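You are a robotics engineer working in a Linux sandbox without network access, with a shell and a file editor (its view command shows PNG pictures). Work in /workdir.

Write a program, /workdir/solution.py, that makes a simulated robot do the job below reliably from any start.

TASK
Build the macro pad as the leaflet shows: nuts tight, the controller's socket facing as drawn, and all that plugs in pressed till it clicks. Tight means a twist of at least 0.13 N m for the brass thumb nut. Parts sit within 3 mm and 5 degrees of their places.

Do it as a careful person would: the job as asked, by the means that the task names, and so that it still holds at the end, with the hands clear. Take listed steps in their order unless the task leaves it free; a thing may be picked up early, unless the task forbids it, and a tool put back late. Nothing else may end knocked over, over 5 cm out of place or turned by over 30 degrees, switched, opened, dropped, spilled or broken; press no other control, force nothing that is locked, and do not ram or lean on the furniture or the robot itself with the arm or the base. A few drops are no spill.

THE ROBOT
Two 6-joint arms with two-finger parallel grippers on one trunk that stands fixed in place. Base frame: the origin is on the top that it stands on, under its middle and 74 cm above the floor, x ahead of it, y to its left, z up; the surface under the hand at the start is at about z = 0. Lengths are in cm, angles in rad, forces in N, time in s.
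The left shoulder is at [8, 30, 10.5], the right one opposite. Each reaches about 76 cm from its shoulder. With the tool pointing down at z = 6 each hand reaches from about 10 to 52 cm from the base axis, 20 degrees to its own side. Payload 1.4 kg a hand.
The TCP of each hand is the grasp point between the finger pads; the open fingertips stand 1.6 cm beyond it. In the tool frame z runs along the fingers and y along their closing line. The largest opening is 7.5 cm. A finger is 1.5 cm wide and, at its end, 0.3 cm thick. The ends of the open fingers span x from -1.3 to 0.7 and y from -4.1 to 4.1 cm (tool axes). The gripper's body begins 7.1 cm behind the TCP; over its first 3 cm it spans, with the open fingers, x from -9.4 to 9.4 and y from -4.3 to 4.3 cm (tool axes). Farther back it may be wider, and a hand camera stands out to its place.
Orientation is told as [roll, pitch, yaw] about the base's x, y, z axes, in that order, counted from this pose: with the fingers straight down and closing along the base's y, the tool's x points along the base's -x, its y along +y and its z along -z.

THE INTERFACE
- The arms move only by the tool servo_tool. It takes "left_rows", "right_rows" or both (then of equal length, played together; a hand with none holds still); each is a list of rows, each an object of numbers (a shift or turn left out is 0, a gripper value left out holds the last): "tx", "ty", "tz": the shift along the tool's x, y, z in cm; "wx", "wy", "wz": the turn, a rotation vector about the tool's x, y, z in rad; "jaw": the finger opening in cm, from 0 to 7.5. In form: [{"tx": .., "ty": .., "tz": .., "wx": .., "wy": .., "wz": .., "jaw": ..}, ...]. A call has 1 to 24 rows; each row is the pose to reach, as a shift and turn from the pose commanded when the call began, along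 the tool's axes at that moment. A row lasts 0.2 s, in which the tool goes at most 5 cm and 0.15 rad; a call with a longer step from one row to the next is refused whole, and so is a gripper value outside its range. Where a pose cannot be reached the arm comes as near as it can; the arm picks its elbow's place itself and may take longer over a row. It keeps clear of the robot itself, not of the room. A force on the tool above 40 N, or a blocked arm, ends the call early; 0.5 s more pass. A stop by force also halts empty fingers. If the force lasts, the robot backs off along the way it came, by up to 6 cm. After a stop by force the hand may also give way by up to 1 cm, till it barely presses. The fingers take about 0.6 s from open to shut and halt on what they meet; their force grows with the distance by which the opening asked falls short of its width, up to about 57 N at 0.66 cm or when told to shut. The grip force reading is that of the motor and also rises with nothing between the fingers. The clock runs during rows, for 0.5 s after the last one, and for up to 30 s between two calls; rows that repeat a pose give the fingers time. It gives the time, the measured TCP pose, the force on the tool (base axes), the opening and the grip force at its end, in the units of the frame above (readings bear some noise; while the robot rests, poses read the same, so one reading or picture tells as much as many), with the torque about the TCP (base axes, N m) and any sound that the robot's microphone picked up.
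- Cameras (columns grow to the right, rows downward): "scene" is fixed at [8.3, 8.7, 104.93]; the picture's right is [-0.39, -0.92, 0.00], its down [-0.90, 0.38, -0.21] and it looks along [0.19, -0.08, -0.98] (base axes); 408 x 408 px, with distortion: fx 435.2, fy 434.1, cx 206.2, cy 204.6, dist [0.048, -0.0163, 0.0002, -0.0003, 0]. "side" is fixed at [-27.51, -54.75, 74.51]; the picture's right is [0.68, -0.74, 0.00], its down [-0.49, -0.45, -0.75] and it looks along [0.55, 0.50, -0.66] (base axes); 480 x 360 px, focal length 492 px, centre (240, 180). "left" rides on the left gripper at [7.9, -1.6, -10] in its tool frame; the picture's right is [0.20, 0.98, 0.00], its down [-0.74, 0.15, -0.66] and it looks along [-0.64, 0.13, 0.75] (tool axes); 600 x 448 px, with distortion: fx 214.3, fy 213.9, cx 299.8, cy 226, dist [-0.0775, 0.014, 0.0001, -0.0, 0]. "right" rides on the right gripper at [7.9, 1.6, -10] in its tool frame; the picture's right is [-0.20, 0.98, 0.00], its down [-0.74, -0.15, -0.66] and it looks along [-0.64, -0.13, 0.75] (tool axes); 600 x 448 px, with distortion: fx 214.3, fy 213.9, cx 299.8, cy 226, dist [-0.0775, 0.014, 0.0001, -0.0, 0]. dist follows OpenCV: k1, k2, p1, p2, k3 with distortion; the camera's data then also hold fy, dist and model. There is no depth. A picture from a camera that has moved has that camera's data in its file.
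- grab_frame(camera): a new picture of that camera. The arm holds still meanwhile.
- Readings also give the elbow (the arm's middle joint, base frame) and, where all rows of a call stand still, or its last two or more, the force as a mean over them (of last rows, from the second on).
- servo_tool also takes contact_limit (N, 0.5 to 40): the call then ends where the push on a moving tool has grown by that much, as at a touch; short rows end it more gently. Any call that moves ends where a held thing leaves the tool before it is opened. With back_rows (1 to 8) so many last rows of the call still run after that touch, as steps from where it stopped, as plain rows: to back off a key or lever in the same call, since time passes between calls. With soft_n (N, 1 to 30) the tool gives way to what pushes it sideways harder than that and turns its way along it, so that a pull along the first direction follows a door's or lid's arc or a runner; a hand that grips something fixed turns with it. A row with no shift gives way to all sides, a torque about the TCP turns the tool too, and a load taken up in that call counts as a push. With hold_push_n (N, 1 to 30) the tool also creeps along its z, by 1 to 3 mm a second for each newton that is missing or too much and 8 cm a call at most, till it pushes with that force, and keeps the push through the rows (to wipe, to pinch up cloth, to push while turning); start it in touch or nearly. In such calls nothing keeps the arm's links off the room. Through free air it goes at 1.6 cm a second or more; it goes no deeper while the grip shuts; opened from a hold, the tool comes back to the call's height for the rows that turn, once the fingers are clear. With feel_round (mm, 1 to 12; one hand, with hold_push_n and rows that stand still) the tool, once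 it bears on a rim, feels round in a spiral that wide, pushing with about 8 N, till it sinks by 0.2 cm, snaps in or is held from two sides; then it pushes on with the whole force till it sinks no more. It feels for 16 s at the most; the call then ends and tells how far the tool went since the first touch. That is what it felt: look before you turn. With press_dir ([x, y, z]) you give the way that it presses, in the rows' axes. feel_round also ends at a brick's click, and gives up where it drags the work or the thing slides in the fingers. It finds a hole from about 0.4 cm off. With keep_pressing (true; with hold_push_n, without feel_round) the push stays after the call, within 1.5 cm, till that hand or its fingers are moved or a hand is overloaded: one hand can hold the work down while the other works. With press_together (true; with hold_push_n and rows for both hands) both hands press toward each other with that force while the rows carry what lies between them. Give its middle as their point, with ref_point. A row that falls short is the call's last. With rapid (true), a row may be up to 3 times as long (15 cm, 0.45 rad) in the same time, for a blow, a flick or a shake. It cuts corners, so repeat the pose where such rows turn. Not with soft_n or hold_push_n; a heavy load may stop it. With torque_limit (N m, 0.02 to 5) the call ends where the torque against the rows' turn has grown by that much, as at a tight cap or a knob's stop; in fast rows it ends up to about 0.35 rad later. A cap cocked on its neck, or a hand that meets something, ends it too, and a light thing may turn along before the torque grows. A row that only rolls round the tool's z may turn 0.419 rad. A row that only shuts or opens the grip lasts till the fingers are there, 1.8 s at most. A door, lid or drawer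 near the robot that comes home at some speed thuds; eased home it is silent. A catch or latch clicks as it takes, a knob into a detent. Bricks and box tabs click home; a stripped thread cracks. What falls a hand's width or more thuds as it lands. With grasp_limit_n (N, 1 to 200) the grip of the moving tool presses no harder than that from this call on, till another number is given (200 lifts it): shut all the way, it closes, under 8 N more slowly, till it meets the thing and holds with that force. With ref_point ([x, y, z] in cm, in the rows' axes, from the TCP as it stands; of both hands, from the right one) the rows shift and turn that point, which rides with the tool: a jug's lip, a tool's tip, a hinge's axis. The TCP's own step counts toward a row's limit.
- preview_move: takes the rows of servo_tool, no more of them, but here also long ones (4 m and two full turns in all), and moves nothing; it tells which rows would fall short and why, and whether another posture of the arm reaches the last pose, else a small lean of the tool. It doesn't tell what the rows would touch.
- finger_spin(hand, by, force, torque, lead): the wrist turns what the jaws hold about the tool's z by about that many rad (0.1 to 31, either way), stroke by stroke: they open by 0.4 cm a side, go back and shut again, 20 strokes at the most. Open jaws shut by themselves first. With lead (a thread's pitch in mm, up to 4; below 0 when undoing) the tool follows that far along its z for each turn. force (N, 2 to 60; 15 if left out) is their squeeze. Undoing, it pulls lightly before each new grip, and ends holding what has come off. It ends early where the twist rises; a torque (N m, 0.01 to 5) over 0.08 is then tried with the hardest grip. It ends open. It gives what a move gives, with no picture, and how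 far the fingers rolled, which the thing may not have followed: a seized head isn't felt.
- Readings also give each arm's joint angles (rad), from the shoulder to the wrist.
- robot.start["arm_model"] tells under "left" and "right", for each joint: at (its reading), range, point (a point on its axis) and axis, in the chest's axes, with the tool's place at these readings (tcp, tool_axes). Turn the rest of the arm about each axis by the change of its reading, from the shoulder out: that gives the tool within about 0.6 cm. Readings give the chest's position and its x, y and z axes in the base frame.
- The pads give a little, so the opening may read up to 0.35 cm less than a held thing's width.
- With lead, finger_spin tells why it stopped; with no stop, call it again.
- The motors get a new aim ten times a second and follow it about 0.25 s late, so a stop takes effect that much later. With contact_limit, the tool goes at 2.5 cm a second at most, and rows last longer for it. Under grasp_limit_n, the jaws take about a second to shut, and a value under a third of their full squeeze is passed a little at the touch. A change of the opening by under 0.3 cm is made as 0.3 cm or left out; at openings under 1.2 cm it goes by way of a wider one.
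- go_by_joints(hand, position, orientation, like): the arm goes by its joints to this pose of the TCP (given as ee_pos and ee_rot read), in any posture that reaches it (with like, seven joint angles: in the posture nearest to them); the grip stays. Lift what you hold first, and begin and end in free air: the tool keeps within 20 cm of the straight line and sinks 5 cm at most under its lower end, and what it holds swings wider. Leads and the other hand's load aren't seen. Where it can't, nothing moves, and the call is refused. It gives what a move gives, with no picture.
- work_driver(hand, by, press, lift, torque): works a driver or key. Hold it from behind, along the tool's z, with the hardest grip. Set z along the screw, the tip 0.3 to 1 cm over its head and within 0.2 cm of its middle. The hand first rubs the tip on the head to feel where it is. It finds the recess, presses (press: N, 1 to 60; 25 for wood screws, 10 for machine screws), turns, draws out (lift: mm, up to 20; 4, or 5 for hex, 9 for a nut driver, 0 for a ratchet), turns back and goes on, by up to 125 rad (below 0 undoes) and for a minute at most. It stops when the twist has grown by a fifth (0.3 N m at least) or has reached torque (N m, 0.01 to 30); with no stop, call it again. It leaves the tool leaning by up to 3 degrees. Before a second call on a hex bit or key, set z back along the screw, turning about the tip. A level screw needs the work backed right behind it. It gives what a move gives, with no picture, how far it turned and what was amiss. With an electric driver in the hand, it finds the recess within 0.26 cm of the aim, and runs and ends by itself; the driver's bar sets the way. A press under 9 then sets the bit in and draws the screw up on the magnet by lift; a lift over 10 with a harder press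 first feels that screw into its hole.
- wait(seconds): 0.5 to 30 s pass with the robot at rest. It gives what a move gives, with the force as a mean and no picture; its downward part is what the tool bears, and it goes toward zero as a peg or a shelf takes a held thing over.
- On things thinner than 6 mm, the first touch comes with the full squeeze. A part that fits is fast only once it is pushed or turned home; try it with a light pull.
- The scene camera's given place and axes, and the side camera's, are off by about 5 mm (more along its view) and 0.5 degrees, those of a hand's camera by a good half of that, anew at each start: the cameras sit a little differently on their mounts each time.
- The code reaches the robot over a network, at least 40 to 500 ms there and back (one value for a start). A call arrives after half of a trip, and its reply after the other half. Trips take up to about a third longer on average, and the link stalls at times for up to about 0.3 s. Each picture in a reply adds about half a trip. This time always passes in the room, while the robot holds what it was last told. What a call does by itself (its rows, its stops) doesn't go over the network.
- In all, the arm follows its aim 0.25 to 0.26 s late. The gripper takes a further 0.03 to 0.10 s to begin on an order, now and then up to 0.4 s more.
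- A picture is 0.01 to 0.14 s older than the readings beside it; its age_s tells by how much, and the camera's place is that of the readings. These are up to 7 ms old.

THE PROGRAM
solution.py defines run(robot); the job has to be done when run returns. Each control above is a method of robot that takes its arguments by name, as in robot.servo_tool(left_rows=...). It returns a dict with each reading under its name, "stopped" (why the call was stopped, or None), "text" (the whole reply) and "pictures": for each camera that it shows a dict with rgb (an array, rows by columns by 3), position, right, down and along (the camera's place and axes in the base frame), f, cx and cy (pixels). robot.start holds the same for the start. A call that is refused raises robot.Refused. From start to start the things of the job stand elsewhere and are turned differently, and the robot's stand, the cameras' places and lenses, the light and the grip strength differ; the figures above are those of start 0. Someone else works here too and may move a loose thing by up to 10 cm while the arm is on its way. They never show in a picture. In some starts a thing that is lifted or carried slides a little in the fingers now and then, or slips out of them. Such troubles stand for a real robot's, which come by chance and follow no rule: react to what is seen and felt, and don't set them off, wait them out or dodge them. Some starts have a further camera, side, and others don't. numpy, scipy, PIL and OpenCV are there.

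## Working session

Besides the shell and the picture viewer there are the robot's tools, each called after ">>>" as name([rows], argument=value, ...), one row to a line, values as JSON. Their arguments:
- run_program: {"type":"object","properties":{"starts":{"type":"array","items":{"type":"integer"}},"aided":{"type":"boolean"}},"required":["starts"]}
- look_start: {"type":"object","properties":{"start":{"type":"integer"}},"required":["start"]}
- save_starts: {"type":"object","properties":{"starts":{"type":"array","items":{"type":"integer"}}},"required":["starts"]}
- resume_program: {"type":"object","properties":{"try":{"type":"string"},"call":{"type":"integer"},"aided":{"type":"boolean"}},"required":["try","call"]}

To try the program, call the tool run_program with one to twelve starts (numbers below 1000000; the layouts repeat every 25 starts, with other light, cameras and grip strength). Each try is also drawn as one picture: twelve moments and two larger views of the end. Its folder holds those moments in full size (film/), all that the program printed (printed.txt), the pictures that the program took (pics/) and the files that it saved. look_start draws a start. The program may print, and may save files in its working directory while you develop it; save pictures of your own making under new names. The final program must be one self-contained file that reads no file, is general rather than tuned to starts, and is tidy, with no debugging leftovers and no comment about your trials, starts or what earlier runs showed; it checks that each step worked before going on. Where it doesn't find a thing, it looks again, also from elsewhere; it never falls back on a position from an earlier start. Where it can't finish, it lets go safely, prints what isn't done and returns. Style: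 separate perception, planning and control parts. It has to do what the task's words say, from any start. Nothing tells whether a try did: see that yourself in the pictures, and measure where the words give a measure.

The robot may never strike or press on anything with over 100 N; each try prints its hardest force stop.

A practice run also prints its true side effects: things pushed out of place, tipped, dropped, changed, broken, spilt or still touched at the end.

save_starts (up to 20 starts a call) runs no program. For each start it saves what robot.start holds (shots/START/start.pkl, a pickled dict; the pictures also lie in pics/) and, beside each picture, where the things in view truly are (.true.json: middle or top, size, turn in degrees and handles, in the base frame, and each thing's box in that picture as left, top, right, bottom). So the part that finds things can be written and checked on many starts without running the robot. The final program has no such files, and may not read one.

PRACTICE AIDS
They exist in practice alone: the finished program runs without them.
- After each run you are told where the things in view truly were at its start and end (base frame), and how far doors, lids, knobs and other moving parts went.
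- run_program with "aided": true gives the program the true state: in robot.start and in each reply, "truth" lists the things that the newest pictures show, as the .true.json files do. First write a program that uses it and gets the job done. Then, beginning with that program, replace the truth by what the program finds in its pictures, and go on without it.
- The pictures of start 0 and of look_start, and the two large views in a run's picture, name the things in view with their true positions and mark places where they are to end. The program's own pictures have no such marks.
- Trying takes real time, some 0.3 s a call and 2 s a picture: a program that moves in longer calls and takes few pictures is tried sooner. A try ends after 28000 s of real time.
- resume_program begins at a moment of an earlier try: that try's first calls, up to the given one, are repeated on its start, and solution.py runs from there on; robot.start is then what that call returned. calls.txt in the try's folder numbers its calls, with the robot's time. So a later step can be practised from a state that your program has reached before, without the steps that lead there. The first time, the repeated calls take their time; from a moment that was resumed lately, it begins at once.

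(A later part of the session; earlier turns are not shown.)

```bash
cd /workdir && cat src/65_handler.py
```

```text
# ================================================================ control: finding, taking and carrying

GENTLE = 7.0     # N with which the fingers first meet a small part
AWKWARD = 4.3    # the cost of a move beyond which a plate is rather shoved to a better place
RISKY = 7.0      # that beyond which more views are first taken round a small part, as they may show more room
LEEWAY = 0.7     # by which a hand may stray toward its arm's foot
HOVER = 6.5      # the grasp point's height for a close look at a small part
DROOP = 0.003    # how far a hand sinks as its fingers shut, for each cm of its reach


class Handler:
    """Finds things, takes them and puts them down."""

    def __init__(self, robot):
        self.right, self.left = self.arms = Arm(robot, "right"), Arm(robot, "left")
        self.right.other, self.left.other = self.left, self.right
        self.scene = Scene([arm.body for arm in self.arms])
        self.room = Room(self.scene)
        self.planner = Planner(self.room, [arm.body for arm in self.arms], self.permits)
        self.first_views = [arm.view_of(robot.start["pictures"][arm.side]) for arm in self.arms]
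        self.lens = self.first_views[0].lens
        self.tours = itertools.count()
        self.misses = collections.Counter()      # thing: how often in a row the fingers have failed to get it

    def arm_with(self, body):
        return next(arm for arm in self.arms if arm.body is body)

    def travel(self, arm, goal, jaw=None):
        way = route(self.room, arm.body, arm.hand, goal, max(arm.opening, jaw or 0), arm.load, arm.other.balls())
        if way is None:
            raise NoWay("there is no clear way")
        arm.follow(way, jaw, stride=2.4 if isinstance(arm.thing, Part) else 4.2)

    def park(self, arm):
        hand = self.room.parking(arm.body)
        if arm.miss(hand) > 4:
            self.travel(arm, hand, WIDE_OPEN)

    def look(self, arm):
        """A new view, from which the scene and the pose of what the hand holds are brought up to date."""
        view = arm.look()
        if arm.thing:
            seen = in_hand(view, arm.thing, view.hand @ arm.held)
            view.shows_load = seen is not None
            if view.shows_load:
                arm.held = inverse(view.hand) @ seen
            view.mask_solid(carry(view.hand @ arm.held, arm.thing.corners))
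        self.scene.add(view)
        return view

    def tour(self, look, near=None, views=()):
        """Views of the kit's part of the table, or of what is near a place, taken with both hands in turn."""
        survey, views = Survey(self.room, self.lens, next(self.tours), near), list(views)
        for view in views:
            survey.add(view)
        for arm, most in ((self.left, 5), (self.right, 11)):
            if survey.concerns(arm.body):
                if arm is self.right or not views:
                    self.park(arm.other)
                for _ in range(most):
                    way = survey.next_way(arm.body, arm.hand, arm.other.balls())
                    if way is None:
                        break
                    arm.follow(way, WIDE_OPEN)
                    views.append(look(arm))
                    survey.add(views[-1])
        return views

    def survey(self):
        """The first look round, which also calibrates the arms."""
        def look(arm):
            views.append(arm.look())
            self.scene.table_end = table_end(views) + doubt
            return views[-1]

        views, doubt = list(self.first_views), 2.5
        self.scene.table_end = table_end(views) + doubt
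        self.scene.calibrate(self.tour(look, views=views))

    def locate(self, thing):
        """A thing's pose; if that is not known, the thing is sought: near where it was, under the board, everywhere."""
        scene, near = self.scene, self.scene.last_seen.get(thing)
        if scene.whereabouts(thing) is None and near is not None:
            scene.search(thing, scene.views[-1:], near)
            if scene.whereabouts(thing) is None:
                scene.search(thing, self.tour(self.look, near), near)
        board = scene.whereabouts(BOARD)
        if scene.whereabouts(thing) is None and thing is CORK and scene.top is BASE and board is not None and board[2, 3] > STICK_TOP:
            self.put_aside(BOARD, self.planner.clearing(BOARD, board))
            scene.search(thing, self.tour(self.look, board), board)
        if scene.whereabouts(thing) is None:
            scene.search(thing, self.tour(self.look), None)
        if scene.whereabouts(thing) is None:
            raise Trouble(f"the {thing.name} is not to be seen")
        return scene.whereabouts(thing)

    def way_to(self, move):
        """The way to where a hand looks at a thing before it takes it; None if none is clear."""
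        arm, opening = self.arm_with(move.body), move.grasp.first.opening
        self.park(arm.other)
        hover = self.room.above(arm.body, move.grasp.over(move.frame, 3.5), CRUISE if move.thing in LAYERS else HOVER, opening)
        return route(self.room, arm.body, arm.hand, hover, max(arm.opening, opening), others=arm.other.balls())

    def permits(self, move):
        """Whether a hand has a way to a move's grasp that the robot's own check lets pass with some leeway."""
        arm, way = self.arm_with(move.body), self.way_to(move)
        if way is not None and abs(arm.opening - move.grasp.first.opening) > 0.6:
            arm.set_jaw(move.grasp.first.opening)
        descent = move.grasp.descent(move.frame)
        closer = shifted(*LEEWAY * unit(arm.body.chain.foot - descent[-1][:2, 3])) @ descent[-1]
        return way is not None and arm.may_follow(descent + [closer], way)

    def inspect(self, arm, thing, frame):
        """A thing's pose as the hand over it sees it, or None.  Glare may hide a part, so it is then viewed from round about."""
        seen, hover = self.scene.confirm(thing, frame, self.look(arm)), arm.hand
        for shift in disc(4.0, 0)[::8]:
            if seen is not None or thing in LAYERS or any(find.score > 0.6 and distance(find.frame, frame) < 11
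                                                          for find in self.scene.finds_of(thing.whole)):
                break
            if self.room.clearance(arm.body, shifted(*shift) @ hover, arm.opening) > 1.0:
                arm.follow([shifted(*shift) @ hover])
                seen = self.scene.confirm(thing, frame, self.look(arm))
                arm.follow([hover])
        return seen

    def shut(self, arm, thing):
        if thing not in LAYERS:
            arm.set_jaw(0, grasp_limit_n=GENTLE)
        arm.set_jaw(0, grasp_limit_n=arm.grasp.force)

    def correct_depth(self, arm, part, height):
        """Grips a part anew till the hand has the height that leaves the fingers room at its seat."""
        for _ in range(3):
            if part in SWITCHES.values() and arm.opening > arm.grasp.width + 0.06:      # they are on its flange
                height = max(height, arm.hand[2, 3] + 0.17)
            elif arm.opening < arm.grasp.width - 0.25:                                  # they are above its body
                height = min(height, arm.hand[2, 3] - 0.2)
            rise = height - arm.hand[2, 3]
            if abs(rise) < 0.12:
                break
            arm.set_jaw(arm.grasp.opening)
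            arm.nudge([(0, 0, rise)])
            self.shut(arm, part)

    def close_on(self, arm, thing, frame, grasp, rise):
        """Brings the open fingers down round a thing from a little above it and shuts them; gives its pose in the hand."""
        hand, near = grasp.over(frame), grasp.over(frame, rise)
        arm.follow([near], stride=2.0)
        arm.settle(near, 0.1)
        if arm.miss(near) > 0.5:
            raise Trouble(f"the hand does not get to the {thing.name}")
        if abs(arm.opening - grasp.opening) > 0.3:
            arm.set_jaw(grasp.opening)
        arm.grasp, exact = grasp, thing in PARTS and grasp.fitting and grasp.force == HARDEST and not grasp.touching
        aim = shifted(z=exact * DROOP * norm(hand[:2, 3] - arm.body.chain.foot)) @ hand
        arm.follow([aim], stride=0.7)
        for allowed in (1.0, 0.45, 0.45, 0.19)[:3 + exact]:
            if arm.hand[2, 3] > aim[2, 3] + allowed:
                raise Trouble(f"something beside the {thing.name} is in the fingers' way")
            arm.settle(aim, 0.12 if grasp.touching else 0.09, tries=1)
        if grasp.touching:
            arm.press(2)
        self.shut(arm, thing)
        if exact and arm.opening > 0.2:
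            self.correct_depth(arm, thing, hand[2, 3])
        if not arm.grips():
            raise Trouble(f"the fingers have missed the {thing.name}")
        held = inverse(grasp.hand)
        held[[0, 2], 3] = (inverse(arm.hand) @ frame)[[0, 2], 3]
        return held

    def take(self, move):
        """Takes a thing as a move says; gives the arm, or None if the thing is not as the move supposed."""
        arm, grasp, thing, frame = self.arm_with(move.body), move.grasp, move.thing, move.frame
        way, planned = self.way_to(move), grasp.over(frame)
        self.planner.tried.append(planned)
        if way is not None:
            arm.follow(way, grasp.first.opening)
            frame = self.inspect(arm, thing, frame)
        if frame is None:
            return None
        if way is None or not arm.may_follow(grasp.descent(frame)):
            self.planner.barred += [(arm.body, planned), (arm.body, grasp.over(frame))]
            return None
        self.scene.unsteady.add(thing.whole)
        self.misses[thing] += 1
        arm.grasp = grasp.first
        arm.follow(grasp.descent(frame)[:1], stride=2.5)
        held = self.close_on(arm, thing, frame, grasp.first, 1.4)
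        if grasp.first is not grasp:
            frame = levelled(arm.hand @ held, frame[2, 3])
            arm.set_jaw(grasp.first.opening, grasp_limit_n=HARDEST)
            held = self.close_on(arm, thing, frame, grasp, 0.7)
        arm.thing, arm.held, self.misses[thing] = thing, held, 0
        self.scene.lose(thing, frame)
        arm.follow([shifted(*height * frame[:3, :3] @ grasp.way) @ arm.hand for height in (0.6, 1.6, 3.4)], stride=1.0)
        self.look(arm)
        return arm

    def let_go(self, arm, widest=WIDE_OPEN):
        """Opens the fingers and draws the hand back the way it came."""
        grasp, arm.thing = arm.grasp, None
        if arm.opening < grasp.opening - 0.1 or arm.squeeze > 3:
            arm.set_jaw(min(max(grasp.opening, arm.opening + 0.5), widest), grasp_limit_n=HARDEST)
        arm.grasp, clear = None, arm.hand @ shifted(z=-2.8) if grasp.slanting else shifted(z=2.5) @ arm.hand
        arm.follow([clear, self.room.above(arm.body, clear, HOVER, arm.opening)], stride=2.0)

    def put_down(self, arm, place):
        thing, hand = arm.thing, place @ inverse(arm.held)
        self.planner.shunned.append(hand)
        self.travel(arm, shifted(z=3.5) @ hand)
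        arm.settle(shifted(z=1.6) @ hand, 0.3, 9.0)
        arm.follow([shifted(z=0.3) @ hand], stride=0.7)
        arm.press(2)
        self.planner.shunned.pop()
        self.scene.expect(thing, levelled(arm.hand @ arm.held, place[2, 3]))
        self.let_go(arm)
        self.look(arm)

    def put_aside(self, thing, move):
        if move is None:
            raise Trouble(f"there is no way to move the {thing.name}")
        arm = self.take(move)
        if arm:
            self.put_down(arm, move.target)

    def shove(self, plate, frame, shove):
        """Frees a plate that has fallen where the fingers can't get round it."""
        arm = self.arm_with(shove.body)
        self.park(arm.other)
        self.travel(arm, self.room.above(arm.body, shove.hands[-1], CRUISE, 0.0), 0.0)
        frame = self.inspect(arm, plate, frame)
        shove = frame is not None and self.planner.shove(plate, frame, [arm.body])
        if shove:
            self.planner.tried.append(shove.hands[0])
            self.travel(arm, shifted(z=3.5) @ shove.hands[0])
            self.scene.lose(plate, frame)
            self.misses[plate] = 0
            arm.follow(shove.hands, stride=0.8)
            arm.press(2)
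            arm.drag(shove.drag, 2)
            arm.follow([shifted(z=2.5) @ arm.hand, self.room.above(arm.body, arm.hand, CRUISE, 0.0)], WIDE_OPEN, stride=2.0)
            self.look(arm)

    def uncover(self, thing):
        """A thing's pose, once it is upright and no loose plate lies on it."""
        for _ in range(6):
            frame, hindrance = self.locate(thing), self.scene.hindrance(thing)
            if hindrance is None:
                return frame
            frame = self.uncover(hindrance) if thing in LAYERS else frame
            self.put_aside(hindrance, self.planner.clearing(hindrance, frame))
        raise Trouble(f"the {thing.name} is not free to be taken")

    def fetch(self, thing, landings):
        """Takes a thing so that it can go to one of its landings, by way of the table if need be; gives arm and landing."""
        for turn in range(8):
            frame = self.uncover(thing)
            move, final = self.planner.next_move(thing, frame, landings)
            if thing in PARTS and turn == 0 and (move is None or move.cost > RISKY):
                self.tour(self.look, frame)
                self.scene.find_leaflets()
                continue
            disturbed = thing in LAYERS and (thing in self.scene.last_seen or self.misses[thing] > 1)
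            awkward = disturbed and (move is None or move.cost + self.misses[thing] > AWKWARD + 0.5 * turn)
            shove = awkward and self.planner.shove(thing, frame, self.planner.bodies)
            arm = self.shove(thing, frame, shove) if shove else self.take(move) if final else self.put_aside(thing, move)
            if arm:
                return arm, move.target
        raise Trouble(f"the {thing.name} could not be taken")

    def bring_out(self, part):
        """Moves a small part away from an arm's foot if it lies close by one."""
        for _ in range(4):
            finds = [find for find in self.scene.sure_finds(part) if self.planner.foot_distance(find.frame) < CRAMPED]
            move = finds and self.planner.outward(finds[0].part, finds[0].frame)
            if not move:
                break
            self.put_aside(part, move)
            self.locate(part)

    def recover(self):
        """Leaves both hands empty and clear of the table, whatever they were doing."""
        for arm in self.arms:
            if arm.stuck and arm.hand[2, 3] > 5.5:
                arm.swing(self.room.parking(arm.body))
            if arm.thing and arm.grips():
                hold = copy.copy(arm.grasp)
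                hold.hand = inverse(arm.held)
                move = self.planner.onto_table([Move(0, arm.body, hold, arm.thing, arm.hand @ arm.held, None)], anywhere)
                self.put_down(arm, move.target if move else self.scene.last_seen[arm.thing.whole])
            elif arm.grasp:
                if arm.thing:
                    self.scene.last_seen[arm.thing.whole] = arm.hand @ arm.held
                self.let_go(arm)
                self.look(arm)
```

```bash
cd /workdir && cat lg.sh; ./lg.sh 066_start111 455 660 170 | head -150
```

```text
#!/bin/bash
# lg.sh run from_call to_call [width] [exclude regex]
awk -v a=$2 -v b=$3 '{c=substr($2,2)+0; if (c>=a && c<=b) print}' runs/$1/log.txt | grep -vE "${5:-zzzz}" | sed -e 's/np.float64//g; s/  */ /g; s/\[ /[/g; s/ \]/]/g; s/true-bel/tb/; s/the commanded pose is now the measured one//; s/.\(_run_module_as_main\|_run_code\|<module>\|attempt\).,//g' | cut -c1-${4:-200}
 754.1 c464 shut w1.65 tips 0.43 moved 0.01
 754.1 c464 closed w1.65 gf51.0 F[1.9, -0.3, 1.4] [0.02 0.01 -0.03 -0.11 -0.02 -0.17]
 755.7 c466 in hand ok 14/14 [-0.08 -0.01 -0.01 0. -0. -0.] tb [0.09 0.17 -0.06] dy-0 tilt1
 755.7 c466 taken w1.65 gf50.2 F[-0.7, -1.0, -0.4] held [-0.06 0.08 -0.02 0. 0. 0.] tb [0.09 0.17 -0.06] dy-0 tilt1
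 760.5 c467 ! ['stopped in row 20 (right hand): the held thing left the tool; ']
 760.5 c467 TROUBLE the nut has slipped ['insert', 'touch_rim', 'travel', 'follow', 'play']
 760.5 c467 held [36.09 -31.33 7.12] y-35 t2.3 tb [2.03 1.63 -7.07] dy-0 tilt180 w0.0 gf36.5 F[-1.0, 0.6, 0.3]
 760.5 c467 RETRIEVE [-1.32 -35.02 5.07]
 760.5 c467 retrieved False
 762.7 c470 search nut 1 views: [37.95 -29.93 0.] y-7 t0.0 tb [0.15 0.23 0.05] dy-0 tilt180
 762.7 c470 take nut [37.95 -29.93 0.] y-7 t0.0 right cost 0.1 yaw -105 at [0. 0. 1.96] pitch 0 fit=True touch=False
 770.6 c473 confirm [0.06 0.35 0. 0. 0. -0.] tb [0.05 -0.11 0.05] dy-0 tilt180 ['ut 0.89']
 779.7 c483 shut w1.68 tips 0.25 moved -0.24
 784.7 c487 shut w1.68 tips 0.26 moved -0.00
 789.2 c491 shut w1.68 tips 0.31 moved 0.03
 789.2 c491 closed w1.68 gf46.1 F[0.9, -0.5, -0.2] [-0.04 -0.19 0.09 0.68 -0.37 0.13]
 790.8 c493 in hand ok 14/16 [-0.06 0.04 0.01 -0. 0. 0.] tb [0.05 -0.12 0.02] dy-0 tilt180
 790.8 c493 taken w1.68 gf46.0 F[0.4, -0.3, -0.8] held [0.04 -0.01 0.09 0. -0. -0.] tb [0.05 -0.12 0.02] dy-0 tilt180
 798.2 c496 in hand ok 11/16 [0.02 -0.06 0. -0. -0. 0.] tb [0.39 0.09 0.05] dy-0 tilt179
 798.2 c496 pad 133/141 good=True [-0.03 -0. -0.13 -0.]
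 801.5 c500 in hand ok 12/16 [0. -0.04 0. -0. 0. 0.] tb [0.29 0.11 0.06] dy0 tilt179
 801.5 c500 pad 121/125 good=True [-0.03 -0.04 -0.18 0.1]
 801.5 c500 rim [-0.12 0.19 1.15] held moved [-0.03 -0.11 0.08] w1.68 gf46.0 F[0.8, -0.8, 4.6] tb [0.25 0.13 0.13] dy0 tilt179 yaw -131 True err [0.08 0.07]
 829.9 c514 seek False 14 [-0. -0.12 1.17] [-0.02 -0.21 1.19] [-0.1 -0.14 1.19] [0. -0.2 1.2] [-0.19 -0.28 1.19] [-0.06 -0.31 1.2] [0.23 -0.32 1.18] [0.09 -0.18 1.2] [-0.
 831.3 c516 in hand ok 14/16 [-0.02 0.09 0. 0. 0. -0.] tb [0.18 0.05 0.1] dy0 tilt178
 831.3 c516 pad 130/143 good=True [-0.02 -0.04 -0.17 0.14]
 836.1 c522 in hand NO 9/16 [-0. -0.05 0. -0. -0. -0.] tb [0.21 0.1 0.16] dy-0 tilt177
 836.1 c522 pad 135/145 good=True [0. 0.01 -0.17 0.]
 836.1 c522 rim [-0.18 -0.61 1.15] held moved [-0.05 0.08 0.06] w1.68 gf45.5 F[0.4, 0.2, 5.2] tb [0.18 0.11 0.22] dy-0 tilt177 yaw -128 True err [0.08 0.07 0.13]
 858.5 c533 seek True 11 [0.07 -0.12 1.14] [-0.1 -0.18 1.12] [-0.01 -0.22 1.12] [-0.06 -0.27 1.11] [-0.11 -0.03 1.12] [0.09 -0.18 1.11] [0.09 -0.25 1.13] [-0.15 -0.21 1.1
 864.8 c535 twirl False None -2.93 [0.21 0.02 0.04] w1.68 gf45.2 F[-0.5, 2.0, 4.0] Tz 0.05 [(2.7, 106.0)]
 867.0 c537 ===== 11 tighten the second nut (real 1702 s, cpu 53)
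 872.7 c539 pad 138/149 good=True [0.04 0.02 -0.18 0.05]
 879.1 c543 twirl False 0.08 -2.90 [-0.07 0.05 -0.09] w1.68 gf24.9 F[-1.2, 0.3, 0.9] Tz 0.06 [(2.7, -61.0)]
 888.5 c548 twirl False 0.08 -2.89 [-0.05 0.02 -0.01] w1.68 gf29.0 F[-2.0, -1.8, 0.4] Tz 0.02 [(2.7, 135.0)]
 896.8 c551 twirl False 0.08 -2.88 [0.02 0. -0.02] w1.68 gf24.4 F[-0.9, -2.3, 0.0] Tz 0.05 [(2.7, -32.0)]
 905.5 c555 twirl False 0.08 -2.88 [-0. 0.04 0.07] w1.68 gf29.7 F[-0.8, -1.4, -0.1] Tz 0.01 [(2.7, 163.0)]
 913.5 c558 twirl False 0.08 -2.89 [-0.03 0.08 0.03] w1.68 gf24.4 F[-0.8, -2.9, 0.1] Tz 0.03 [(2.8, -2.0)]
 922.1 c562 twirl False 0.08 -2.88 [-0. 0.08 -0.02] w1.68 gf29.8 F[-0.9, -0.6, 1.3] Tz 0.01 [(2.7, -167.0)]
 927.0 c566 pad 139/149 good=True [0.03 0.07 -0.18 -0.02]
 935.5 c571 twirl False 0.08 -2.90 [-0.11 0.02 -0.03] w1.68 gf25.5 F[-0.8, -1.4, -0.1] Tz 0.05 [(2.7, 29.0)]
 944.3 c575 twirl False 0.08 -2.89 [-0.11 0.01 0.01] w1.68 gf25.9 F[-0.1, -1.0, 0.4] Tz 0.02 [(2.7, -137.0)]
 952.0 c578 twirl False 0.08 -2.88 [-0.15 0.01 0.07] w1.65 gf25.3 F[-0.2, -0.9, -0.2] Tz 0.03 [(2.7, 57.0)]
 961.0 c582 twirl False 0.08 -2.88 [-0.1 0.07 -0.01] w1.68 gf29.1 F[-0.4, -1.9, 0.1] Tz 0.04 [(2.7, -108.0)]
 970.3 c587 twirl False 0.08 -2.89 [-0.1 0.05 0.08] w1.65 gf25.0 F[-1.5, 1.6, 0.3] Tz 0.04 [(2.7, 84.0)]
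 979.3 c591 twirl False 0.08 -2.90 [-0.11 0.02 0.01] w1.68 gf30.6 F[0.2, -2.0, 0.8] Tz 0.0 [(2.7, -81.0)]
 984.1 c595 pad 137/147 good=True [0.03 0. -0.15 0.22]
 990.8 c598 twirl False 0.08 -2.89 [-0.16 0.01 -0.02] w1.65 gf25.6 F[-0.7, -1.7, 0.3] Tz 0.04 [(2.7, 114.0)]
 999.3 c602 twirl False 0.08 -2.89 [-0.05 0.05 0.04] w1.68 gf29.4 F[-0.6, -0.9, 1.5] Tz 0.01 [(2.7, -52.0)]
1007.3 c605 twirl False 0.08 -2.87 [-0.22 0. -0.] w1.68 gf25.3 F[-0.5, -0.8, 2.3] Tz 0.04 [(2.7, 141.0)]
1015.5 c609 twirl False 0.08 -2.89 [-0.12 0.11 0.07] w1.68 gf25.4 F[-0.3, -2.4, 0.0] Tz 0.03 [(2.7, -25.0)]
1024.4 c613 twirl False 0.08 -2.88 [-0.05 0.08 0.01] w1.68 gf25.5 F[-0.3, 0.7, -0.4] Tz 0.0 [(2.8, 170.0)]
1032.2 c616 twirl False 0.08 -2.87 [-0.09 0.02 -0.03] w1.68 gf24.5 F[-1.4, -1.4, 1.0] Tz 0.06 [(2.7, 2.0)]
1037.0 c620 pad 137/148 good=True [-0.02 0.03 -0.19 0.19]
1046.1 c626 twirl False 0.08 -2.90 [-0.11 0.05 -0.04] w1.68 gf29.3 F[-0.1, 0.8, -1.0] Tz 0.02 [(2.7, -164.0)]
1055.1 c630 twirl False 0.08 -2.89 [-0.09 0.03 -0.01] w1.68 gf25.3 F[-2.2, -1.9, 0.3] Tz 0.02 [(2.7, 31.0)]
1062.9 c633 twirl False 0.08 -2.87 [-0.18 0.07 -0.04] w1.68 gf29.8 F[-0.3, -2.6, 0.8] Tz 0.03 [(2.7, -134.0)]
1072.2 c638 twirl False 0.08 -2.89 [-0.04 0.02 0.02] w1.68 gf25.1 F[-1.0, -1.7, 0.5] Tz 0.0 [(2.7, 63.0)]
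1080.8 c642 twirl False 0.08 -2.89 [-0.21 0.08 -0.04] w1.68 gf25.7 F[0.1, -2.1, 1.4] Tz 0.06 [(2.7, -102.0)]
1090.8 c647 twirl False 0.08 -2.89 [-0.13 0.04 0.03] w1.68 gf24.3 F[-0.9, 0.5, 0.7] Tz 0.03 [(2.7, 89.0)]
1095.6 c651 pad 137/148 good=True [0.03 0.1 -0.18 0.2]
1103.9 c656 twirl False 0.08 -2.89 [-0.04 -0.01 0.07] w1.68 gf29.7 F[-0.5, -1.8, -0.5] Tz -0.01 [(2.9, -76.0)]
1107.3 c658 TROUBLE the nut does not get tight [    'tighten']
1108.8 c660 pad 136/150 good=True [0.03 0.02 -0.19 0.32]
```

```bash
cd /workdir && ./lg.sh 066_start108 560 940 230 | grep -vE "twirl" | head -150
```

```text
 930.8 c561 in hand ok 15/23 [0.04 0. 0. -0. 0. 0.] tb [0.11 0.11 0.06] dy0 tilt5
 930.8 c561 pad 120/132 good=True [0.05 -0.08 -0.24 -0.21]
 930.8 c561 rim [-0.11 0.22 0.38] held moved [-0.06 0.02 0.16] w2.86 gf51.0 F[0.9, 0.6, 1.9] tb [0.07 0.22 0.22] dy0 tilt5 yaw -0 True err [0.08 0.16]
 933.4 c562 seek True 1 [0.04 0.05 0.12]
 940.1 c567 home False [0.02 0.11 -0.02] w2.86 gf51.1 F[-1.2, 2.4, 6.7] tb [0.01 0.22 0.41] dy-0 tilt7
 953.5 c579 ! ['heard: snap']
 955.8 c581 TOP True [0.33 0.16 0.56] w0.54 gf0.0 F[-0.9, 0.6, 3.9] tb [-0.01 0.53 -0.26] dy1 tilt0
 956.7 c582 ===== 14 plug in the red switch (real 1857 s, cpu 57)
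 958.2 c584 permits True left cost 0.1 yaw 0 lean [-0. -0.] z 2.3 
 958.2 c584 take red switch [16.57 -1.28 0.] y37 t0.0 left cost 0.1 yaw 0 at [0. 0. 2.33] pitch 0 fit=True touch=False
 963.1 c586 confirm [0.09 0.01 0. 0. 0. -0.97] tb [-0.03 0.02 0.05] dy0 tilt0 ['ch 0.99']
 971.0 c593 shut w1.36 tips 0.82 moved -0.00
 971.0 c593 closed w1.36 gf54.3 F[0.5, -0.5, 2.5] [0. -0. -0.05 -0.1 -0.05 0.12]
 972.6 c595 in hand ok 13/18 [0.08 0.01 0. 0. -0. -0.] tb [0.01 0.02 0.03] dy-0 tilt4
 972.6 c595 taken w1.36 gf55.0 F[0.5, 0.1, -0.7] held [-0.08 0.01 -0.05 -0. -0. 0.] tb [0. 0.03 0.03] dy-0 tilt4
 978.0 c597 in hand NO 10/18 [-0.04 -0.01 -0. 0. 0. -0.] tb [-0.05 0.05 0.08] dy-0 tilt4
 978.0 c597 pad 137/146 good=True [-0. -0.05 -0.18 -0.17]
 984.0 c603 in hand ok 13/17 [-0.05 -0. 0. 0. 0. -0.] tb [-0.14 0.04 0.07] dy0 tilt4
 984.0 c603 pad 108/116 good=True [-0.08 0.1 -0.25 0.04]
 984.0 c603 rim [0.22 0.31 0.5] held moved [-0.17 0.02 0.19] w1.36 gf55.3 F[-0.3, -2.1, 7.3] tb [-0.14 0.17 0.25] dy0 tilt4 yaw 0 True err [0.08 0.19]
 988.6 c605 seek True 2 [-0.02 -0.08 0.5] [0.15 -0.01 0.14]
 990.1 c606 ! ['heard: snap']
 992.4 c608 home True [0.14 0.01 0.01] w1.36 gf54.7 F[-0.4, 1.2, 1.1] tb [-0.14 0.15 0.24] dy0 tilt3
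 994.6 c610 ===== 15 plug in the yellow switch (real 1934 s, cpu 58)
 994.6 c610 take yellow switch [45.29 -39.75 0.] y40 t0.0 right cost 0.7 yaw 0 at [0. 0. 2.33] pitch 0 fit=True touch=False
1002.8 c613 confirm [-0.02 0.06 0. 0. 0. 1.55] tb [-0.14 -0.08 0.05] dy-2 tilt0 ['ch 0.94']
1015.2 c626 shut w1.44 tips 0.60 moved -0.20
1020.5 c630 shut w1.44 tips 0.65 moved 0.04
1026.0 c634 shut w1.34 tips 0.89 moved 0.20
1026.0 c634 closed w1.34 gf54.7 F[-0.9, 0.5, 0.1] [0.04 0.04 -0.12 -0.1 0.06 0.23]
1027.7 c636 in hand ok 14/19 [0.23 -0.06 0. 0. -0. -0.] tb [-0.03 0. 0.11] dy0 tilt1
1027.7 c636 taken w1.34 gf55.1 F[1.7, 0.5, -0.7] held [-0.19 -0.06 -0.13 -0. -0. 0.] tb [-0.03 0. 0.11] dy0 tilt1
1034.8 c639 in hand NO 9/17 [-0.11 0.01 -0.01 -0. -0. 0.] tb [-0.13 -0.07 0.18] dy1 tilt2
1034.8 c639 pad 139/146 good=True [-0.01 -0.04 -0.19 -0.12]
1040.6 c645 in hand ok 15/17 [-0.1 0.03 -0.01 0. -0. -0.] tb [-0.09 -0.11 0.18] dy0 tilt2
1040.6 c645 pad 126/128 good=True [0.06 -0.01 -0.19 -0.23]
1040.6 c645 rim [-0.19 0.38 0.5] held moved [-0.11 0.02 -0.] w1.34 gf55.2 F[0.1, 0.6, 6.5] tb [-0.09 -0.12 0.19] dy0 tilt2 yaw -180 True err [0.08 0.01]
1070.1 c659 seek False 14 [0.1 0.11 0.54] [-0. 0. 0.49] [0.19 -0.06 0.52] [0.07 -0.05 0.52] [-0.15 -0.1 0.55] [0.19 -0.13 0.53] [0.19 -0.09 0.52] [0.14 0.09 0.51] [0.02 0.02 0.5] [-0.01 -0.03 0.52] [0.1 -0.15 0.53] [-0.02 -0.01 0.
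1071.7 c661 in hand ok 14/18 [0.03 -0.03 -0. 0. -0. -0.] tb [-0.04 -0.23 0.16] dy0 tilt2
1071.7 c661 pad 136/143 good=True [-0.09 -0.07 -0.14 0.05]
1077.5 c667 in hand ok 15/17 [-0.01 0.02 -0.01 -0. -0. 0.] tb [-0.04 -0.1 0.18] dy0 tilt2
1077.5 c667 pad 124/127 good=True [0.01 -0.05 -0.21 -0.06]
1077.5 c667 rim [-0.24 -0.32 0.5] held moved [0. -0.02 0.03] w1.34 gf54.9 F[0.2, 0.1, 5.7] tb [-0.05 -0.12 0.21] dy0 tilt2 yaw -178 True err [0.08 0.01 0.04]
1107.1 c681 seek False 14 [0.1 -0.12 0.5] [0. -0.02 0.49] [0.09 0.03 0.52] [0.17 -0.02 0.52] [0.09 0.13 0.51] [-0.06 0.18 0.52] [0.06 -0.03 0.5] [-0.12 -0.01 0.5] [0.3 -0.01 0.48] [-0. -0.08 0.51] [0.21 0.06 0.49] [0.23 -0.12 0.51
1108.7 c683 in hand ok 14/17 [0. 0.02 -0.01 0. -0. -0.] tb [-0.14 -0.1 0.22] dy0 tilt1
1108.7 c683 pad 136/143 good=True [0.03 0.02 -0.2 -0.26]
1114.5 c689 in hand ok 16/17 [-0.01 -0. -0.01 0. -0. -0.] tb [-0.13 -0.08 0.2] dy1 tilt1
1114.5 c689 pad 127/129 good=True [0.03 0.01 -0.2 -0.22]
1114.5 c689 rim [-0.04 0.43 0.5] held moved [-0.01 0.02 -0.01] w1.34 gf54.9 F[0.2, -0.3, 5.0] tb [-0.13 -0.08 0.2] dy1 tilt1 yaw 178 True err [0.08 0.01 0.04 0.04]
1144.0 c703 seek False 14 [0.08 0.13 0.52] [-0.03 -0.03 0.51] [0.21 -0.13 0.51] [0.13 -0.07 0.5] [-0.04 0.04 0.51] [0.1 0.01 0.5] [0.28 -0.04 0.5] [0.06 -0.08 0.5] [0.04 0.09 0.48] [0.18 0.07 0.5] [-0.01 -0.12 0.52] [0.1 -0.19 0.4
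1145.5 c705 in hand NO 11/17 [0.02 -0.02 -0. 0. -0. -0.] tb [-0.08 -0.16 0.21] dy-0 tilt1
1145.5 c705 pad 136/141 good=True [-0.04 -0.05 -0.19 0.05]
1151.4 c711 in hand ok 17/17 [-0. -0.02 -0.01 0. -0. -0.] tb [-0.2 -0.06 0.22] dy0 tilt1
1151.4 c711 pad 123/126 good=True [0.04 0.04 -0.21 -0.23]
1151.4 c711 rim [-0.02 -0.34 0.5] held moved [0.01 -0.01 -0.02] w1.34 gf55.1 F[0.2, -0.8, 5.8] tb [-0.19 -0.06 0.21] dy0 tilt1 yaw -180 True err [0.08 0.01 0.04 0.04 0.03]
1181.0 c725 seek False 14 [-0.08 -0.1 0.51] [0.2 -0.06 0.52] [0.16 -0.02 0.52] [0.11 0.02 0.52] [-0.11 0.12 0.52] [-0.07 0.01 0.53] [0.1 -0.03 0.52] [0.05 0.09 0.52] [0.11 -0.12 0.51] [0.08 0.09 0.5] [0.32 0.03 0.5] [0.2 0.11 0.5]
1181.0 c725 TROUBLE the yellow switch does not go into its seat [    'insert']
1181.0 c725 held [24.1 -8.15 1.55] y83 t0.5 tb [0. -0.14 0.2] dy0 tilt1 w1.34 gf54.6 F[0.7, 1.1, 4.4]
1181.0 c725 put yellow switch [18. -3. 0.] y83 t0.0
1189.6 c732 put [17.91 -2.94 0.] y83 t0.0 tb [-0.01 -0.16 0.05] dy0 tilt0
1189.6 c732 search yellow switch 1 views: [17.81 -3.11 0.] y-7 t0.0 tb [0.09 0.01 0.05] dy0 tilt0
1189.6 c732 take yellow switch [17.81 -3.11 0.] y-7 t0.0 right cost 0.3 yaw 0 at [0. 0. 2.33] pitch 0 fit=True touch=False
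1194.8 c734 confirm [0.19 -0.05 0. 0. 0. 0.91] tb [-0.09 0.08 0.05] dy-0 tilt0 ['ch 0.97']
1203.7 c741 shut w1.36 tips 0.71 moved -0.12
1203.7 c741 closed w1.36 gf55.3 F[0.0, -0.7, 1.6] [-0.03 -0.06 0.06 0.09 0.01 -0.03]
1205.3 c743 in hand ok 15/17 [0.04 -0.05 -0. 0. -0. -0.] tb [-0.05 0.08 0.01] dy0 tilt4
1205.3 c743 taken w1.36 gf55.1 F[0.1, -0.2, -0.7] held [-0.06 -0.05 0.06 -0. -0. 0.] tb [-0.05 0.08 0.01] dy0 tilt4
1209.7 c745 in hand NO 8/16 [0. 0.01 -0. 0. -0. -0.] tb [-0.14 0.02 0.06] dy0 tilt3
1209.7 c745 pad 139/146 good=True [0.08 0. -0.17 -0.19]
1215.5 c751 in hand ok 15/16 [0. 0.02 -0.01 0. -0. -0.] tb [-0.04 -0.09 0.01] dy0 tilt3
1215.5 c751 pad 126/127 good=True [-0.02 -0.05 -0.18 0.11]
1215.5 c751 rim [-0.09 0.44 0.5] held moved [-0.1 -0.01 0.16] w1.34 gf54.7 F[-0.3, 1.1, 4.7] tb [-0.08 -0.19 0.18] dy0 tilt3 yaw 180 True err [0.08 0.17]
1245.2 c765 seek False 14 [0.15 -0.02 0.48] [-0.09 0.05 0.49] [-0.1 0.01 0.48] [0.06 -0.01 0.5] [0.08 0.06 0.5] [0.11 -0.13 0.48] [0.08 0.03 0.48] [0.05 -0.11 0.47] [0.22 0.02 0.5] [0.07 0.15 0.49] [-0.14 0.03 0.48] [0.04 -0.14 0.
1246.7 c767 in hand ok 17/17 [0.02 0.02 -0.01 0. -0. -0.] tb [-0.03 -0.19 0.23] dy0 tilt3
1246.7 c767 pad 138/142 good=True [-0.05 -0.06 -0.18 0.07]
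1252.6 c773 in hand ok 14/17 [-0.01 -0.01 -0.01 0. -0. -0.] tb [-0.12 -0.14 0.18] dy0 tilt3
1252.6 c773 pad 124/128 good=True [0.03 0.03 -0.2 -0.13]
1252.6 c773 rim [-0.12 -0.3 0.5] held moved [0. 0.01 0.] w1.34 gf55.1 F[0.5, 0.5, 6.7] tb [-0.12 -0.15 0.2] dy0 tilt3 yaw -178 True err [0.08 0.17 0.18]
1282.2 c787 seek False 14 [0.07 -0.08 0.48] [0.08 0.02 0.49] [0.25 0.1 0.49] [0. 0.14 0.51] [0.35 0.02 0.48] [0.06 -0.04 0.49] [0.22 -0.07 0.49] [-0.14 0.06 0.49] [0.19 0.04 0.49] [-0.04 -0.04 0.51] [0.15 -0.28 0.48] [0.02 0.12 0.
1283.7 c789 in hand ok 15/17 [0.01 0. -0.01 0. -0. -0.] tb [-0.14 -0.11 0.24] dy0 tilt2
1283.7 c789 pad 137/142 good=True [0.03 0.06 -0.2 -0.12]
1289.7 c795 in hand ok 14/17 [-0.01 0. -0. 0. -0. -0.] tb [-0.05 -0.13 0.2] dy0 tilt2
1289.7 c795 pad 125/128 good=True [-0.01 -0.06 -0.2 0.12]
1289.7 c795 rim [-0.06 0.52 0.5] held moved [0. 0.01 -0.01] w1.34 gf55.1 F[1.3, -0.1, 5.0] tb [-0.05 -0.13 0.2] dy0 tilt2 yaw 178 True err [0.08 0.17 0.18 0.19]
1319.5 c809 seek False 14 [0.13 0. 0.5] [-0.09 0.13 0.51] [0.02 -0.01 0.51] [0.1 -0.15 0.5] [0.02 0.05 0.52] [0.08 0. 0.5] [0.16 0.11 0.5] [0.04 -0.01 0.5] [0.31 -0.04 0.49] [-0.07 -0.02 0.5] [0.07 -0.11 0.49] [-0. 0.1 0.51] [0.27
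1321.0 c811 in hand ok 13/16 [0.03 -0. -0. 0. -0. -0.] tb [-0.03 -0.19 0.2] dy1 tilt2
1321.0 c811 pad 139/144 good=True [-0.02 -0.09 -0.18 0.09]
1325.0 c815 in hand ok 16/17 [-0.02 0. -0.01 0. -0. -0.] tb [-0.05 -0.13 0.21] dy0 tilt2
1325.0 c815 pad 123/125 good=True [0. -0.05 -0.18 -0.04]
1325.0 c815 rim [-0.02 -0.4 0.5] held moved [0.02 -0. -0.03] w1.34 gf54.8 F[1.4, 0.4, 4.8] tb [-0.04 -0.11 0.18] dy0 tilt2 yaw -180 True err [0.08 0.17 0.18 0.19 0.16]
1354.7 c829 seek False 14 [0.06 -0.09 0.51] [0.04 0.04 0.47] [0.18 0.01 0.49] [-0.06 0.09 0.49] [0.19 0.05 0.49] [-0.12 0.04 0.48] [0.34 -0.11 0.47] [0.08 -0.07 0.49] [-0.01 0.08 0.49] [0.06 0.03 0.49] [0.02 -0.05 0.5] [0.08 0.12 
1354.7 c829 TROUBLE the yellow switch does not go into its seat [    'insert']
1354.7 c829 held [23.89 -8.26 1.57] y83 t0.3 tb [0.01 -0.13 0.18] dy-0 tilt2 w1.34 gf54.8 F[1.1, 1.0, 4.7]
1354.7 c829 put yellow switch [18. -3. 0.] y83 t0.0
1363.6 c836 put [17.99 -2.87 0.] y83 t0.0 tb [-0.09 -0.13 0.05] dy0 tilt0
1363.6 c836 search yellow switch 1 views: [17.92 -2.93 0.] y-5 t0.0 tb [-0.02 -0.07 0.05] dy-2 tilt0
1363.6 c836 take yellow switch [17.92 -2.93 0.] y-5 t0.0 right cost 0.3 yaw 90 at [0. 0. 2.33] pitch 0 fit=True touch=False
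1366.6 c838 confirm [-0.04 -0.02 0. 0. 0. -1.16] tb [0.02 -0.05 0.05] dy-1 tilt0 ['ch 0.98']
1374.0 c844 shut w1.36 tips 0.67 moved -0.20
1374.0 c844 closed w1.36 gf52.9 F[-0.3, 0.1, 0.5] [-0. 0.03 0.1 0.05 0.19 0.27]
1375.7 c846 in hand ok 15/16 [0.07 -0. -0. 0. -0. -0.] tb [-0.01 0.01 0.01] dy1 tilt0
1375.7 c846 taken w1.36 gf52.9 F[-0.1, -0.3, -0.9] held [0. -0.07 0.1 0. -0. 0.] tb [-0.01 0.02 0.01] dy1 tilt0
1378.6 c848 in hand ok 13/16 [-0.01 -0. -0.01 0. -0. -0.] tb [-0.12 0.01 0.05] dy1 tilt1
1378.6 c848 pad 142/149 good=True [0.03 0.11 -0.2 -0.19]
1382.7 c852 in hand ok 15/16 [-0. -0. -0. 0. -0. -0.] tb [-0.11 0.02 0.02] dy0 tilt0
1382.7 c852 pad 124/125 good=True [0.04 0.05 -0.19 -0.14]
1382.7 c852 rim [0.04 0.43 0.5] held moved [-0.11 -0.03 0.16] w1.36 gf52.7 F[-0.2, 0.7, 3.0] tb [-0.15 -0.08 0.19] dy0 tilt0 yaw -180 True err [0.08 0.17]
1412.4 c866 seek False 14 [0.12 0.07 0.51] [0.04 -0.05 0.5] [0.14 -0.07 0.49] [-0.02 0.02 0.51] [-0.03 0.15 0.47] [0.19 -0.05 0.49] [0.01 -0.06 0.5] [0.08 0.11 0.5] [0.13 -0.18 0.51] [0.15 -0.03 0.49] [0.27 0.08 0.5] [-0.07 0.07 0
1413.9 c868 in hand ok 13/17 [0.03 0.01 -0. 0. -0. -0.] tb [-0.07 -0.1 0.22] dy-0 tilt0
1413.9 c868 pad 137/143 good=True [-0.01 -0.05 -0.21 0.08]
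1418.1 c872 in hand ok 15/16 [-0.02 -0. -0.01 0. -0. -0.] tb [-0.06 -0.17 0.19] dy-0 tilt0
1418.1 c872 pad 122/125 good=True [0. -0.03 -0.2 0.]
1418.1 c872 rim [0.01 -0.39 0.5] held moved [0. 0.01 -0.] w1.36 gf53.3 F[0.6, 1.0, 4.1] tb [-0.06 -0.18 0.2] dy-0 tilt0 yaw -178 True err [0.08 0.17 0.18]
1448.0 c886 seek False 14 [-0.04 0. 0.51] [0.24 -0.13 0.47] [0.12 0.05 0.51] [0.13 0.01 0.52] [0.04 -0.04 0.5] [0.04 -0.05 0.49] [0.02 0.09 0.47] [0.02 -0.07 0.48] [0.26 -0.09 0.51] [0.1 0.09 0.49] [0.14 -0.13 0.5] [0.19 0.02 0.5]
1449.5 c888 in hand ok 15/16 [0.01 -0. -0. 0. -0. -0.] tb [-0.09 0. 0.21] dy0 tilt0
1449.5 c888 pad 139/146 good=True [0.1 0.02 -0.2 -0.16]
1455.3 c894 in hand NO 7/16 [-0.01 -0. -0. 0. -0. -0.] tb [0.02 -0.16 0.19] dy0 tilt0
1455.3 c894 pad 124/126 good=True [-0.02 -0.07 -0.19 0.09]
1455.3 c894 rim [0.26 0.3 0.5] held moved [0.01 -0. -0.01] w1.36 gf53.2 F[1.0, 0.0, 5.2] tb [0.02 -0.16 0.19] dy0 tilt0 yaw 178 True err [0.08 0.17 0.18 0.17]
1484.9 c908 seek False 14 [-0.06 0.03 0.49] [0.11 -0.05 0.49] [0.1 -0.03 0.48] [0.04 0.08 0.48] [0.18 0. 0.49] [0.01 -0. 0.5] [0.08 -0.08 0.51] [0.14 0.04 0.51] [0.02 -0.1 0.49] [-0.03 0.08 0.5] [0.29 -0.14 0.49] [0.06 0.09 0.5] [
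1486.4 c910 in hand ok 12/17 [0.01 -0. -0. 0. -0. -0.] tb [-0.15 -0.09 0.16] dy1 tilt0
1486.4 c910 pad 137/142 good=True [0.02 0.03 -0.18 -0.06]
1492.4 c916 in hand ok 14/16 [-0.02 -0. -0.01 0. -0. -0.] tb [-0.08 -0.12 0.19] dy0 tilt0
1492.4 c916 pad 121/123 good=True [0.03 0.03 -0.2 -0.06]
1492.4 c916 rim [0.01 -0.33 0.5] held moved [-0.01 -0.01 0.] w1.36 gf53.1 F[0.3, 0.3, 5.6] tb [-0.08 -0.13 0.2] dy0 tilt0 yaw -180 True err [0.08 0.17 0.18 0.17 0.18]
1522.0 c930 seek False 14 [0.02 -0.09 0.49] [0.16 0. 0.49] [0.01 0.13 0.5] [0.08 0.02 0.5] [0.26 -0.09 0.51] [-0.08 0.08 0.52] [0.19 -0.12 0.49] [0.08 0.12 0.53] [-0.08 -0.02 0.49] [0.16 -0.02 0.51] [0.1 -0.11 0.5] [0.19 0.12 0.5]
1522.0 c930 TROUBLE the yellow switch does not go into its seat [    'insert']
1522.0 c930 held [24. -8.1 1.54] y-7 t0.7 tb [-0.09 -0.19 0.21] dy0 tilt0 w1.36 gf53.4 F[1.2, 0.1, 5.5]
1522.0 c930 put yellow switch [18. -3. 0.] y-7 t0.0
1527.6 c933 TROUBLE the yellow switch has slipped [ 'recover', 'put_down', 'follow', 'play']
1527.6 c933 held [17.93 -2.91 0.36] y-7 t0.3 tb [-0.03 -0.09 -0.31] dy0 tilt0 w0.27 gf55.3 F[0.9, 0.6, 2.1]
1530.0 c936 search yellow switch 1 views: [17.99 -3.09 0.] y-7 t0.0 tb [-0.09 0.09 0.05] dy-1 tilt0
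1530.0 c936 take yellow switch [17.99 -3.09 0.] y-7 t0.0 right cost 1.1 yaw 180 at [0. 0. 2.33] pitch 0 fit=True touch=False
1534.9 c938 confirm [-0.14 0.05 0. 0. 0. -0.13] tb [0.05 0.02 0.05] dy-0 tilt0 ['ch 0.97']
```

```bash
cd /workdir && grep -n -i "knob" runs/066_start94/log.txt | cut -c1-220 | head -40; ./lg.sh 066_start94 660 760 200 | head -70
```

```text
5:  70.9 c35 finds knob 0.97 [ 56. -42.]; yellow switch 0.96 [ 31. -25.]; red keycap 0.95 [34. -7.]; green keycap 0.94 [ 30. -47.]; red switch 0.94 [ 19. -15.]; nut 0.93 [ 31. -39.]; green switch 0.92 [13. -8.]; nut 0.91
63: 345.8 c195 finds knob 0.98 [ 56. -42.]; green keycap 0.95 [ 30. -47.]; yellow switch 0.94 [ 31. -25.]; yellow keycap 0.91 [45. 11.]; nut 0.90 [ 31. -39.]; red keycap 0.90 [34. -7.]; nut 0.89 [ 34. -16.]; green switch
351:1460.4 c870 ===== 22 plug in the knob (real 2546 s, cpu 90)
352:1460.4 c870 take knob [ 55.64 -41.61   0.  ] y-22 t0.0 right cost 1.5 yaw 15 at [-0.18 -0.05  1.94] pitch 11 fit=False touch=False
355:1470.3 c875 search knob 1 views: None
357:1480.7 c881 search knob 3 views: None
359:1560.4 c915 search knob 16 views: None
360:1560.4 c915 TROUBLE the knob is not to be seen ['attempt', 'insert', 'fetch', 'uncover', 'locate']
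361:1560.4 c915 search knob 1 views: None
363:1571.3 c919 search knob 2 views: None
365:1655.8 c955 search knob 16 views: None
366:1655.8 c955 TROUBLE the knob is not to be seen ['attempt', 'insert', 'fetch', 'uncover', 'locate']
367:1655.8 c955 search knob 1 views: None
369:1667.5 c959 search knob 2 views: None
371:1754.8 c995 search knob 16 views: None
372:1754.8 c995 TROUBLE the knob is not to be seen ['attempt', 'insert', 'fetch', 'uncover', 'locate']
373:1754.8 c995 search knob 1 views: None
375:1766.1 c999 search knob 2 views: None
377:1841.0 c1033 search knob 16 views: None
378:1841.0 c1033 TROUBLE the knob is not to be seen ['attempt', 'insert', 'fetch', 'uncover', 'locate']
379:1841.0 c1033 search knob 1 views: None
381:1851.2 c1037 search knob 2 views: None
383:1934.0 c1073 search knob 16 views: None
384:1934.0 c1073 TROUBLE the knob is not to be seen ['attempt', 'insert', 'fetch', 'uncover', 'locate']
385:1934.0 c1073 search knob 1 views: None
387:1948.4 c1078 search knob 2 views: None
389:2034.4 c1114 search knob 16 views: None
390:2034.4 c1114 TROUBLE the knob is not to be seen ['attempt', 'insert', 'fetch', 'uncover', 'locate']
391:2034.4 c1114 search knob 1 views: None
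393:2046.2 c1118 search knob 2 views: None
395:2130.5 c1153 search knob 16 views: None
396:2130.5 c1153 TROUBLE the knob is not to be seen ['attempt', 'insert', 'fetch', 'uncover', 'locate']
1129.5 c662 put [32.11 11.95 0.] y-19 t0.0 tb [-0.31 0.15 0.06] dy0 tilt0
1129.5 c662 search yellow keycap 1 views: [31.82 12.05 0.] y-19 t0.0 tb [-0.02 0.05 0.06] dy-0 tilt0
1129.5 c662 take yellow keycap [31.82 12.05 0.] y-19 t0.0 right cost 0.9 yaw 180 at [0. 0. 1.91] pitch 0 fit=True touch=False
1142.3 c666 confirm [0.17 0.03 0. 0. 0. 1.19] tb [-0.18 0.07 0.06] dy-2 tilt0 ['#1 0.80', 'ap 0.98']
1151.8 c674 TROUBLE something beside the yellow keycap is in the fingers' way [ 'insert', 'fetch', 'take', 'close_on']
1151.8 c674 fingers [32.11 12.2 2.55] y-17 t179.4 w2.58 gf0.1 F[2.1, 2.8, -0.1]
1153.2 c676 take yellow keycap [31.98 12.03 0.] y-17 t0.0 right cost 2.5 yaw 180 at [0. 0. 1.91] pitch 0 fit=True touch=False
1155.5 c678 confirm [0.01 0.01 0. 0. 0. -0.51] tb [-0.19 0.06 0.06] dy-1 tilt0 ['#0 0.80', 'ap 0.98']
1169.2 c689 ! ['stopped in row 1 (right hand): the held thing left the tool; ']
1169.2 c689 shut w0.0 tips 1.19 moved 0.38
1169.2 c689 TROUBLE the fingers have missed the yellow keycap [ 'insert', 'fetch', 'take', 'close_on']
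1169.2 c689 fingers [32.07 12.14 2.75] y-18 t179.4 w0.0 gf44.2 F[-0.8, -1.4, 0.0]
1171.8 c692 take yellow keycap [31.99 12.04 0.] y-18 t0.0 left cost 0.0 yaw 90 at [0. 0. 1.91] pitch 0 fit=True touch=False
1184.8 c696 confirm [-0.11 0.23 0. 0. 0. -0.5] tb [-0.05 0.01 0.06] dy0 tilt0 ['ap 0.98', '#0 0.80']
1197.1 c706 shut w1.64 tips 0.47 moved 0.02
1197.1 c706 closed w1.64 gf56.0 F[0.1, -0.5, 0.0] [0.01 -0.08 -0.12 0.03 0.1 0.04]
1198.9 c708 in hand ok 18/18 [-0.1 -0.02 0. 0. 0. -0.] tb [0.01 0.05 0.06] dy0 tilt0
1198.9 c708 taken w1.64 gf56.0 F[0.7, -0.1, 0.1] held [0.02 0.11 -0.12 -0. -0. 0.] tb [0.01 0.05 0.06] dy0 tilt0
1198.9 c708 put yellow keycap [30. 6. 0.] y-18 t0.0
1209.0 c715 put [29.94 5.88 0.] y-18 t0.0 tb [-0.04 -0.08 0.06] dy1 tilt0
1209.0 c715 take yellow keycap#0 [21.97 18.95 0.] y-90 t0.0 left cost 3.8 yaw 0 at [0.77 0. 2.02] pitch 34 fit=False touch=False
1217.1 c718 confirm NO tb [7.93 -13.15 -0.29] dy-107 tilt0 []
1218.8 c720 confirm NO tb [7.93 -13.15 -0.29] dy-107 tilt0 []
1221.7 c723 confirm NO tb [7.93 -13.15 -0.29] dy-107 tilt0 ['#0 0.80']
1223.9 c724 take yellow keycap#0 [21.86 18.78 0.] y-0 t0.0 left cost 5.0 yaw 0 at [0.63 0. 2.1] pitch 28 fit=False touch=False
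1227.9 c726 confirm NO tb [8.04 -12.98 -0.29] dy163 tilt0 []
1229.6 c728 confirm [0.12 0.1 0. 0. 0. -5.54] tb [7.92 -13.08 -0.29] dy169 tilt0 ['#1 0.80']
1237.2 c734 TROUBLE something beside the yellow keycap is in the fingers' way ['fetch', 'uncover', 'put_aside', 'take', 'close_on']
1237.2 c734 fingers [22.2 18.93 3.17] y175 t151.1 w2.64 gf0.2 F[2.7, -0.6, 6.5]
1238.7 c736 take yellow keycap#1 [21.98 18.88 0.] y-6 t0.0 left cost 6.8 yaw 0 at [0.63 0. 1.81] pitch 28 fit=False touch=False
1241.1 c738 confirm NO tb [7.92 -13.08 0.05] dy-11 tilt0 []
1242.8 c740 confirm NO tb [7.92 -13.08 0.05] dy-11 tilt0 []
1245.4 c743 confirm NO tb [7.92 -13.08 0.05] dy-11 tilt0 []
1248.2 c746 confirm NO tb [7.92 -13.08 0.05] dy-11 tilt0 []
1250.0 c747 search yellow keycap 1 views: None
1262.5 c753 tour 3 views
1262.5 c753 search yellow keycap 3 views: None
```

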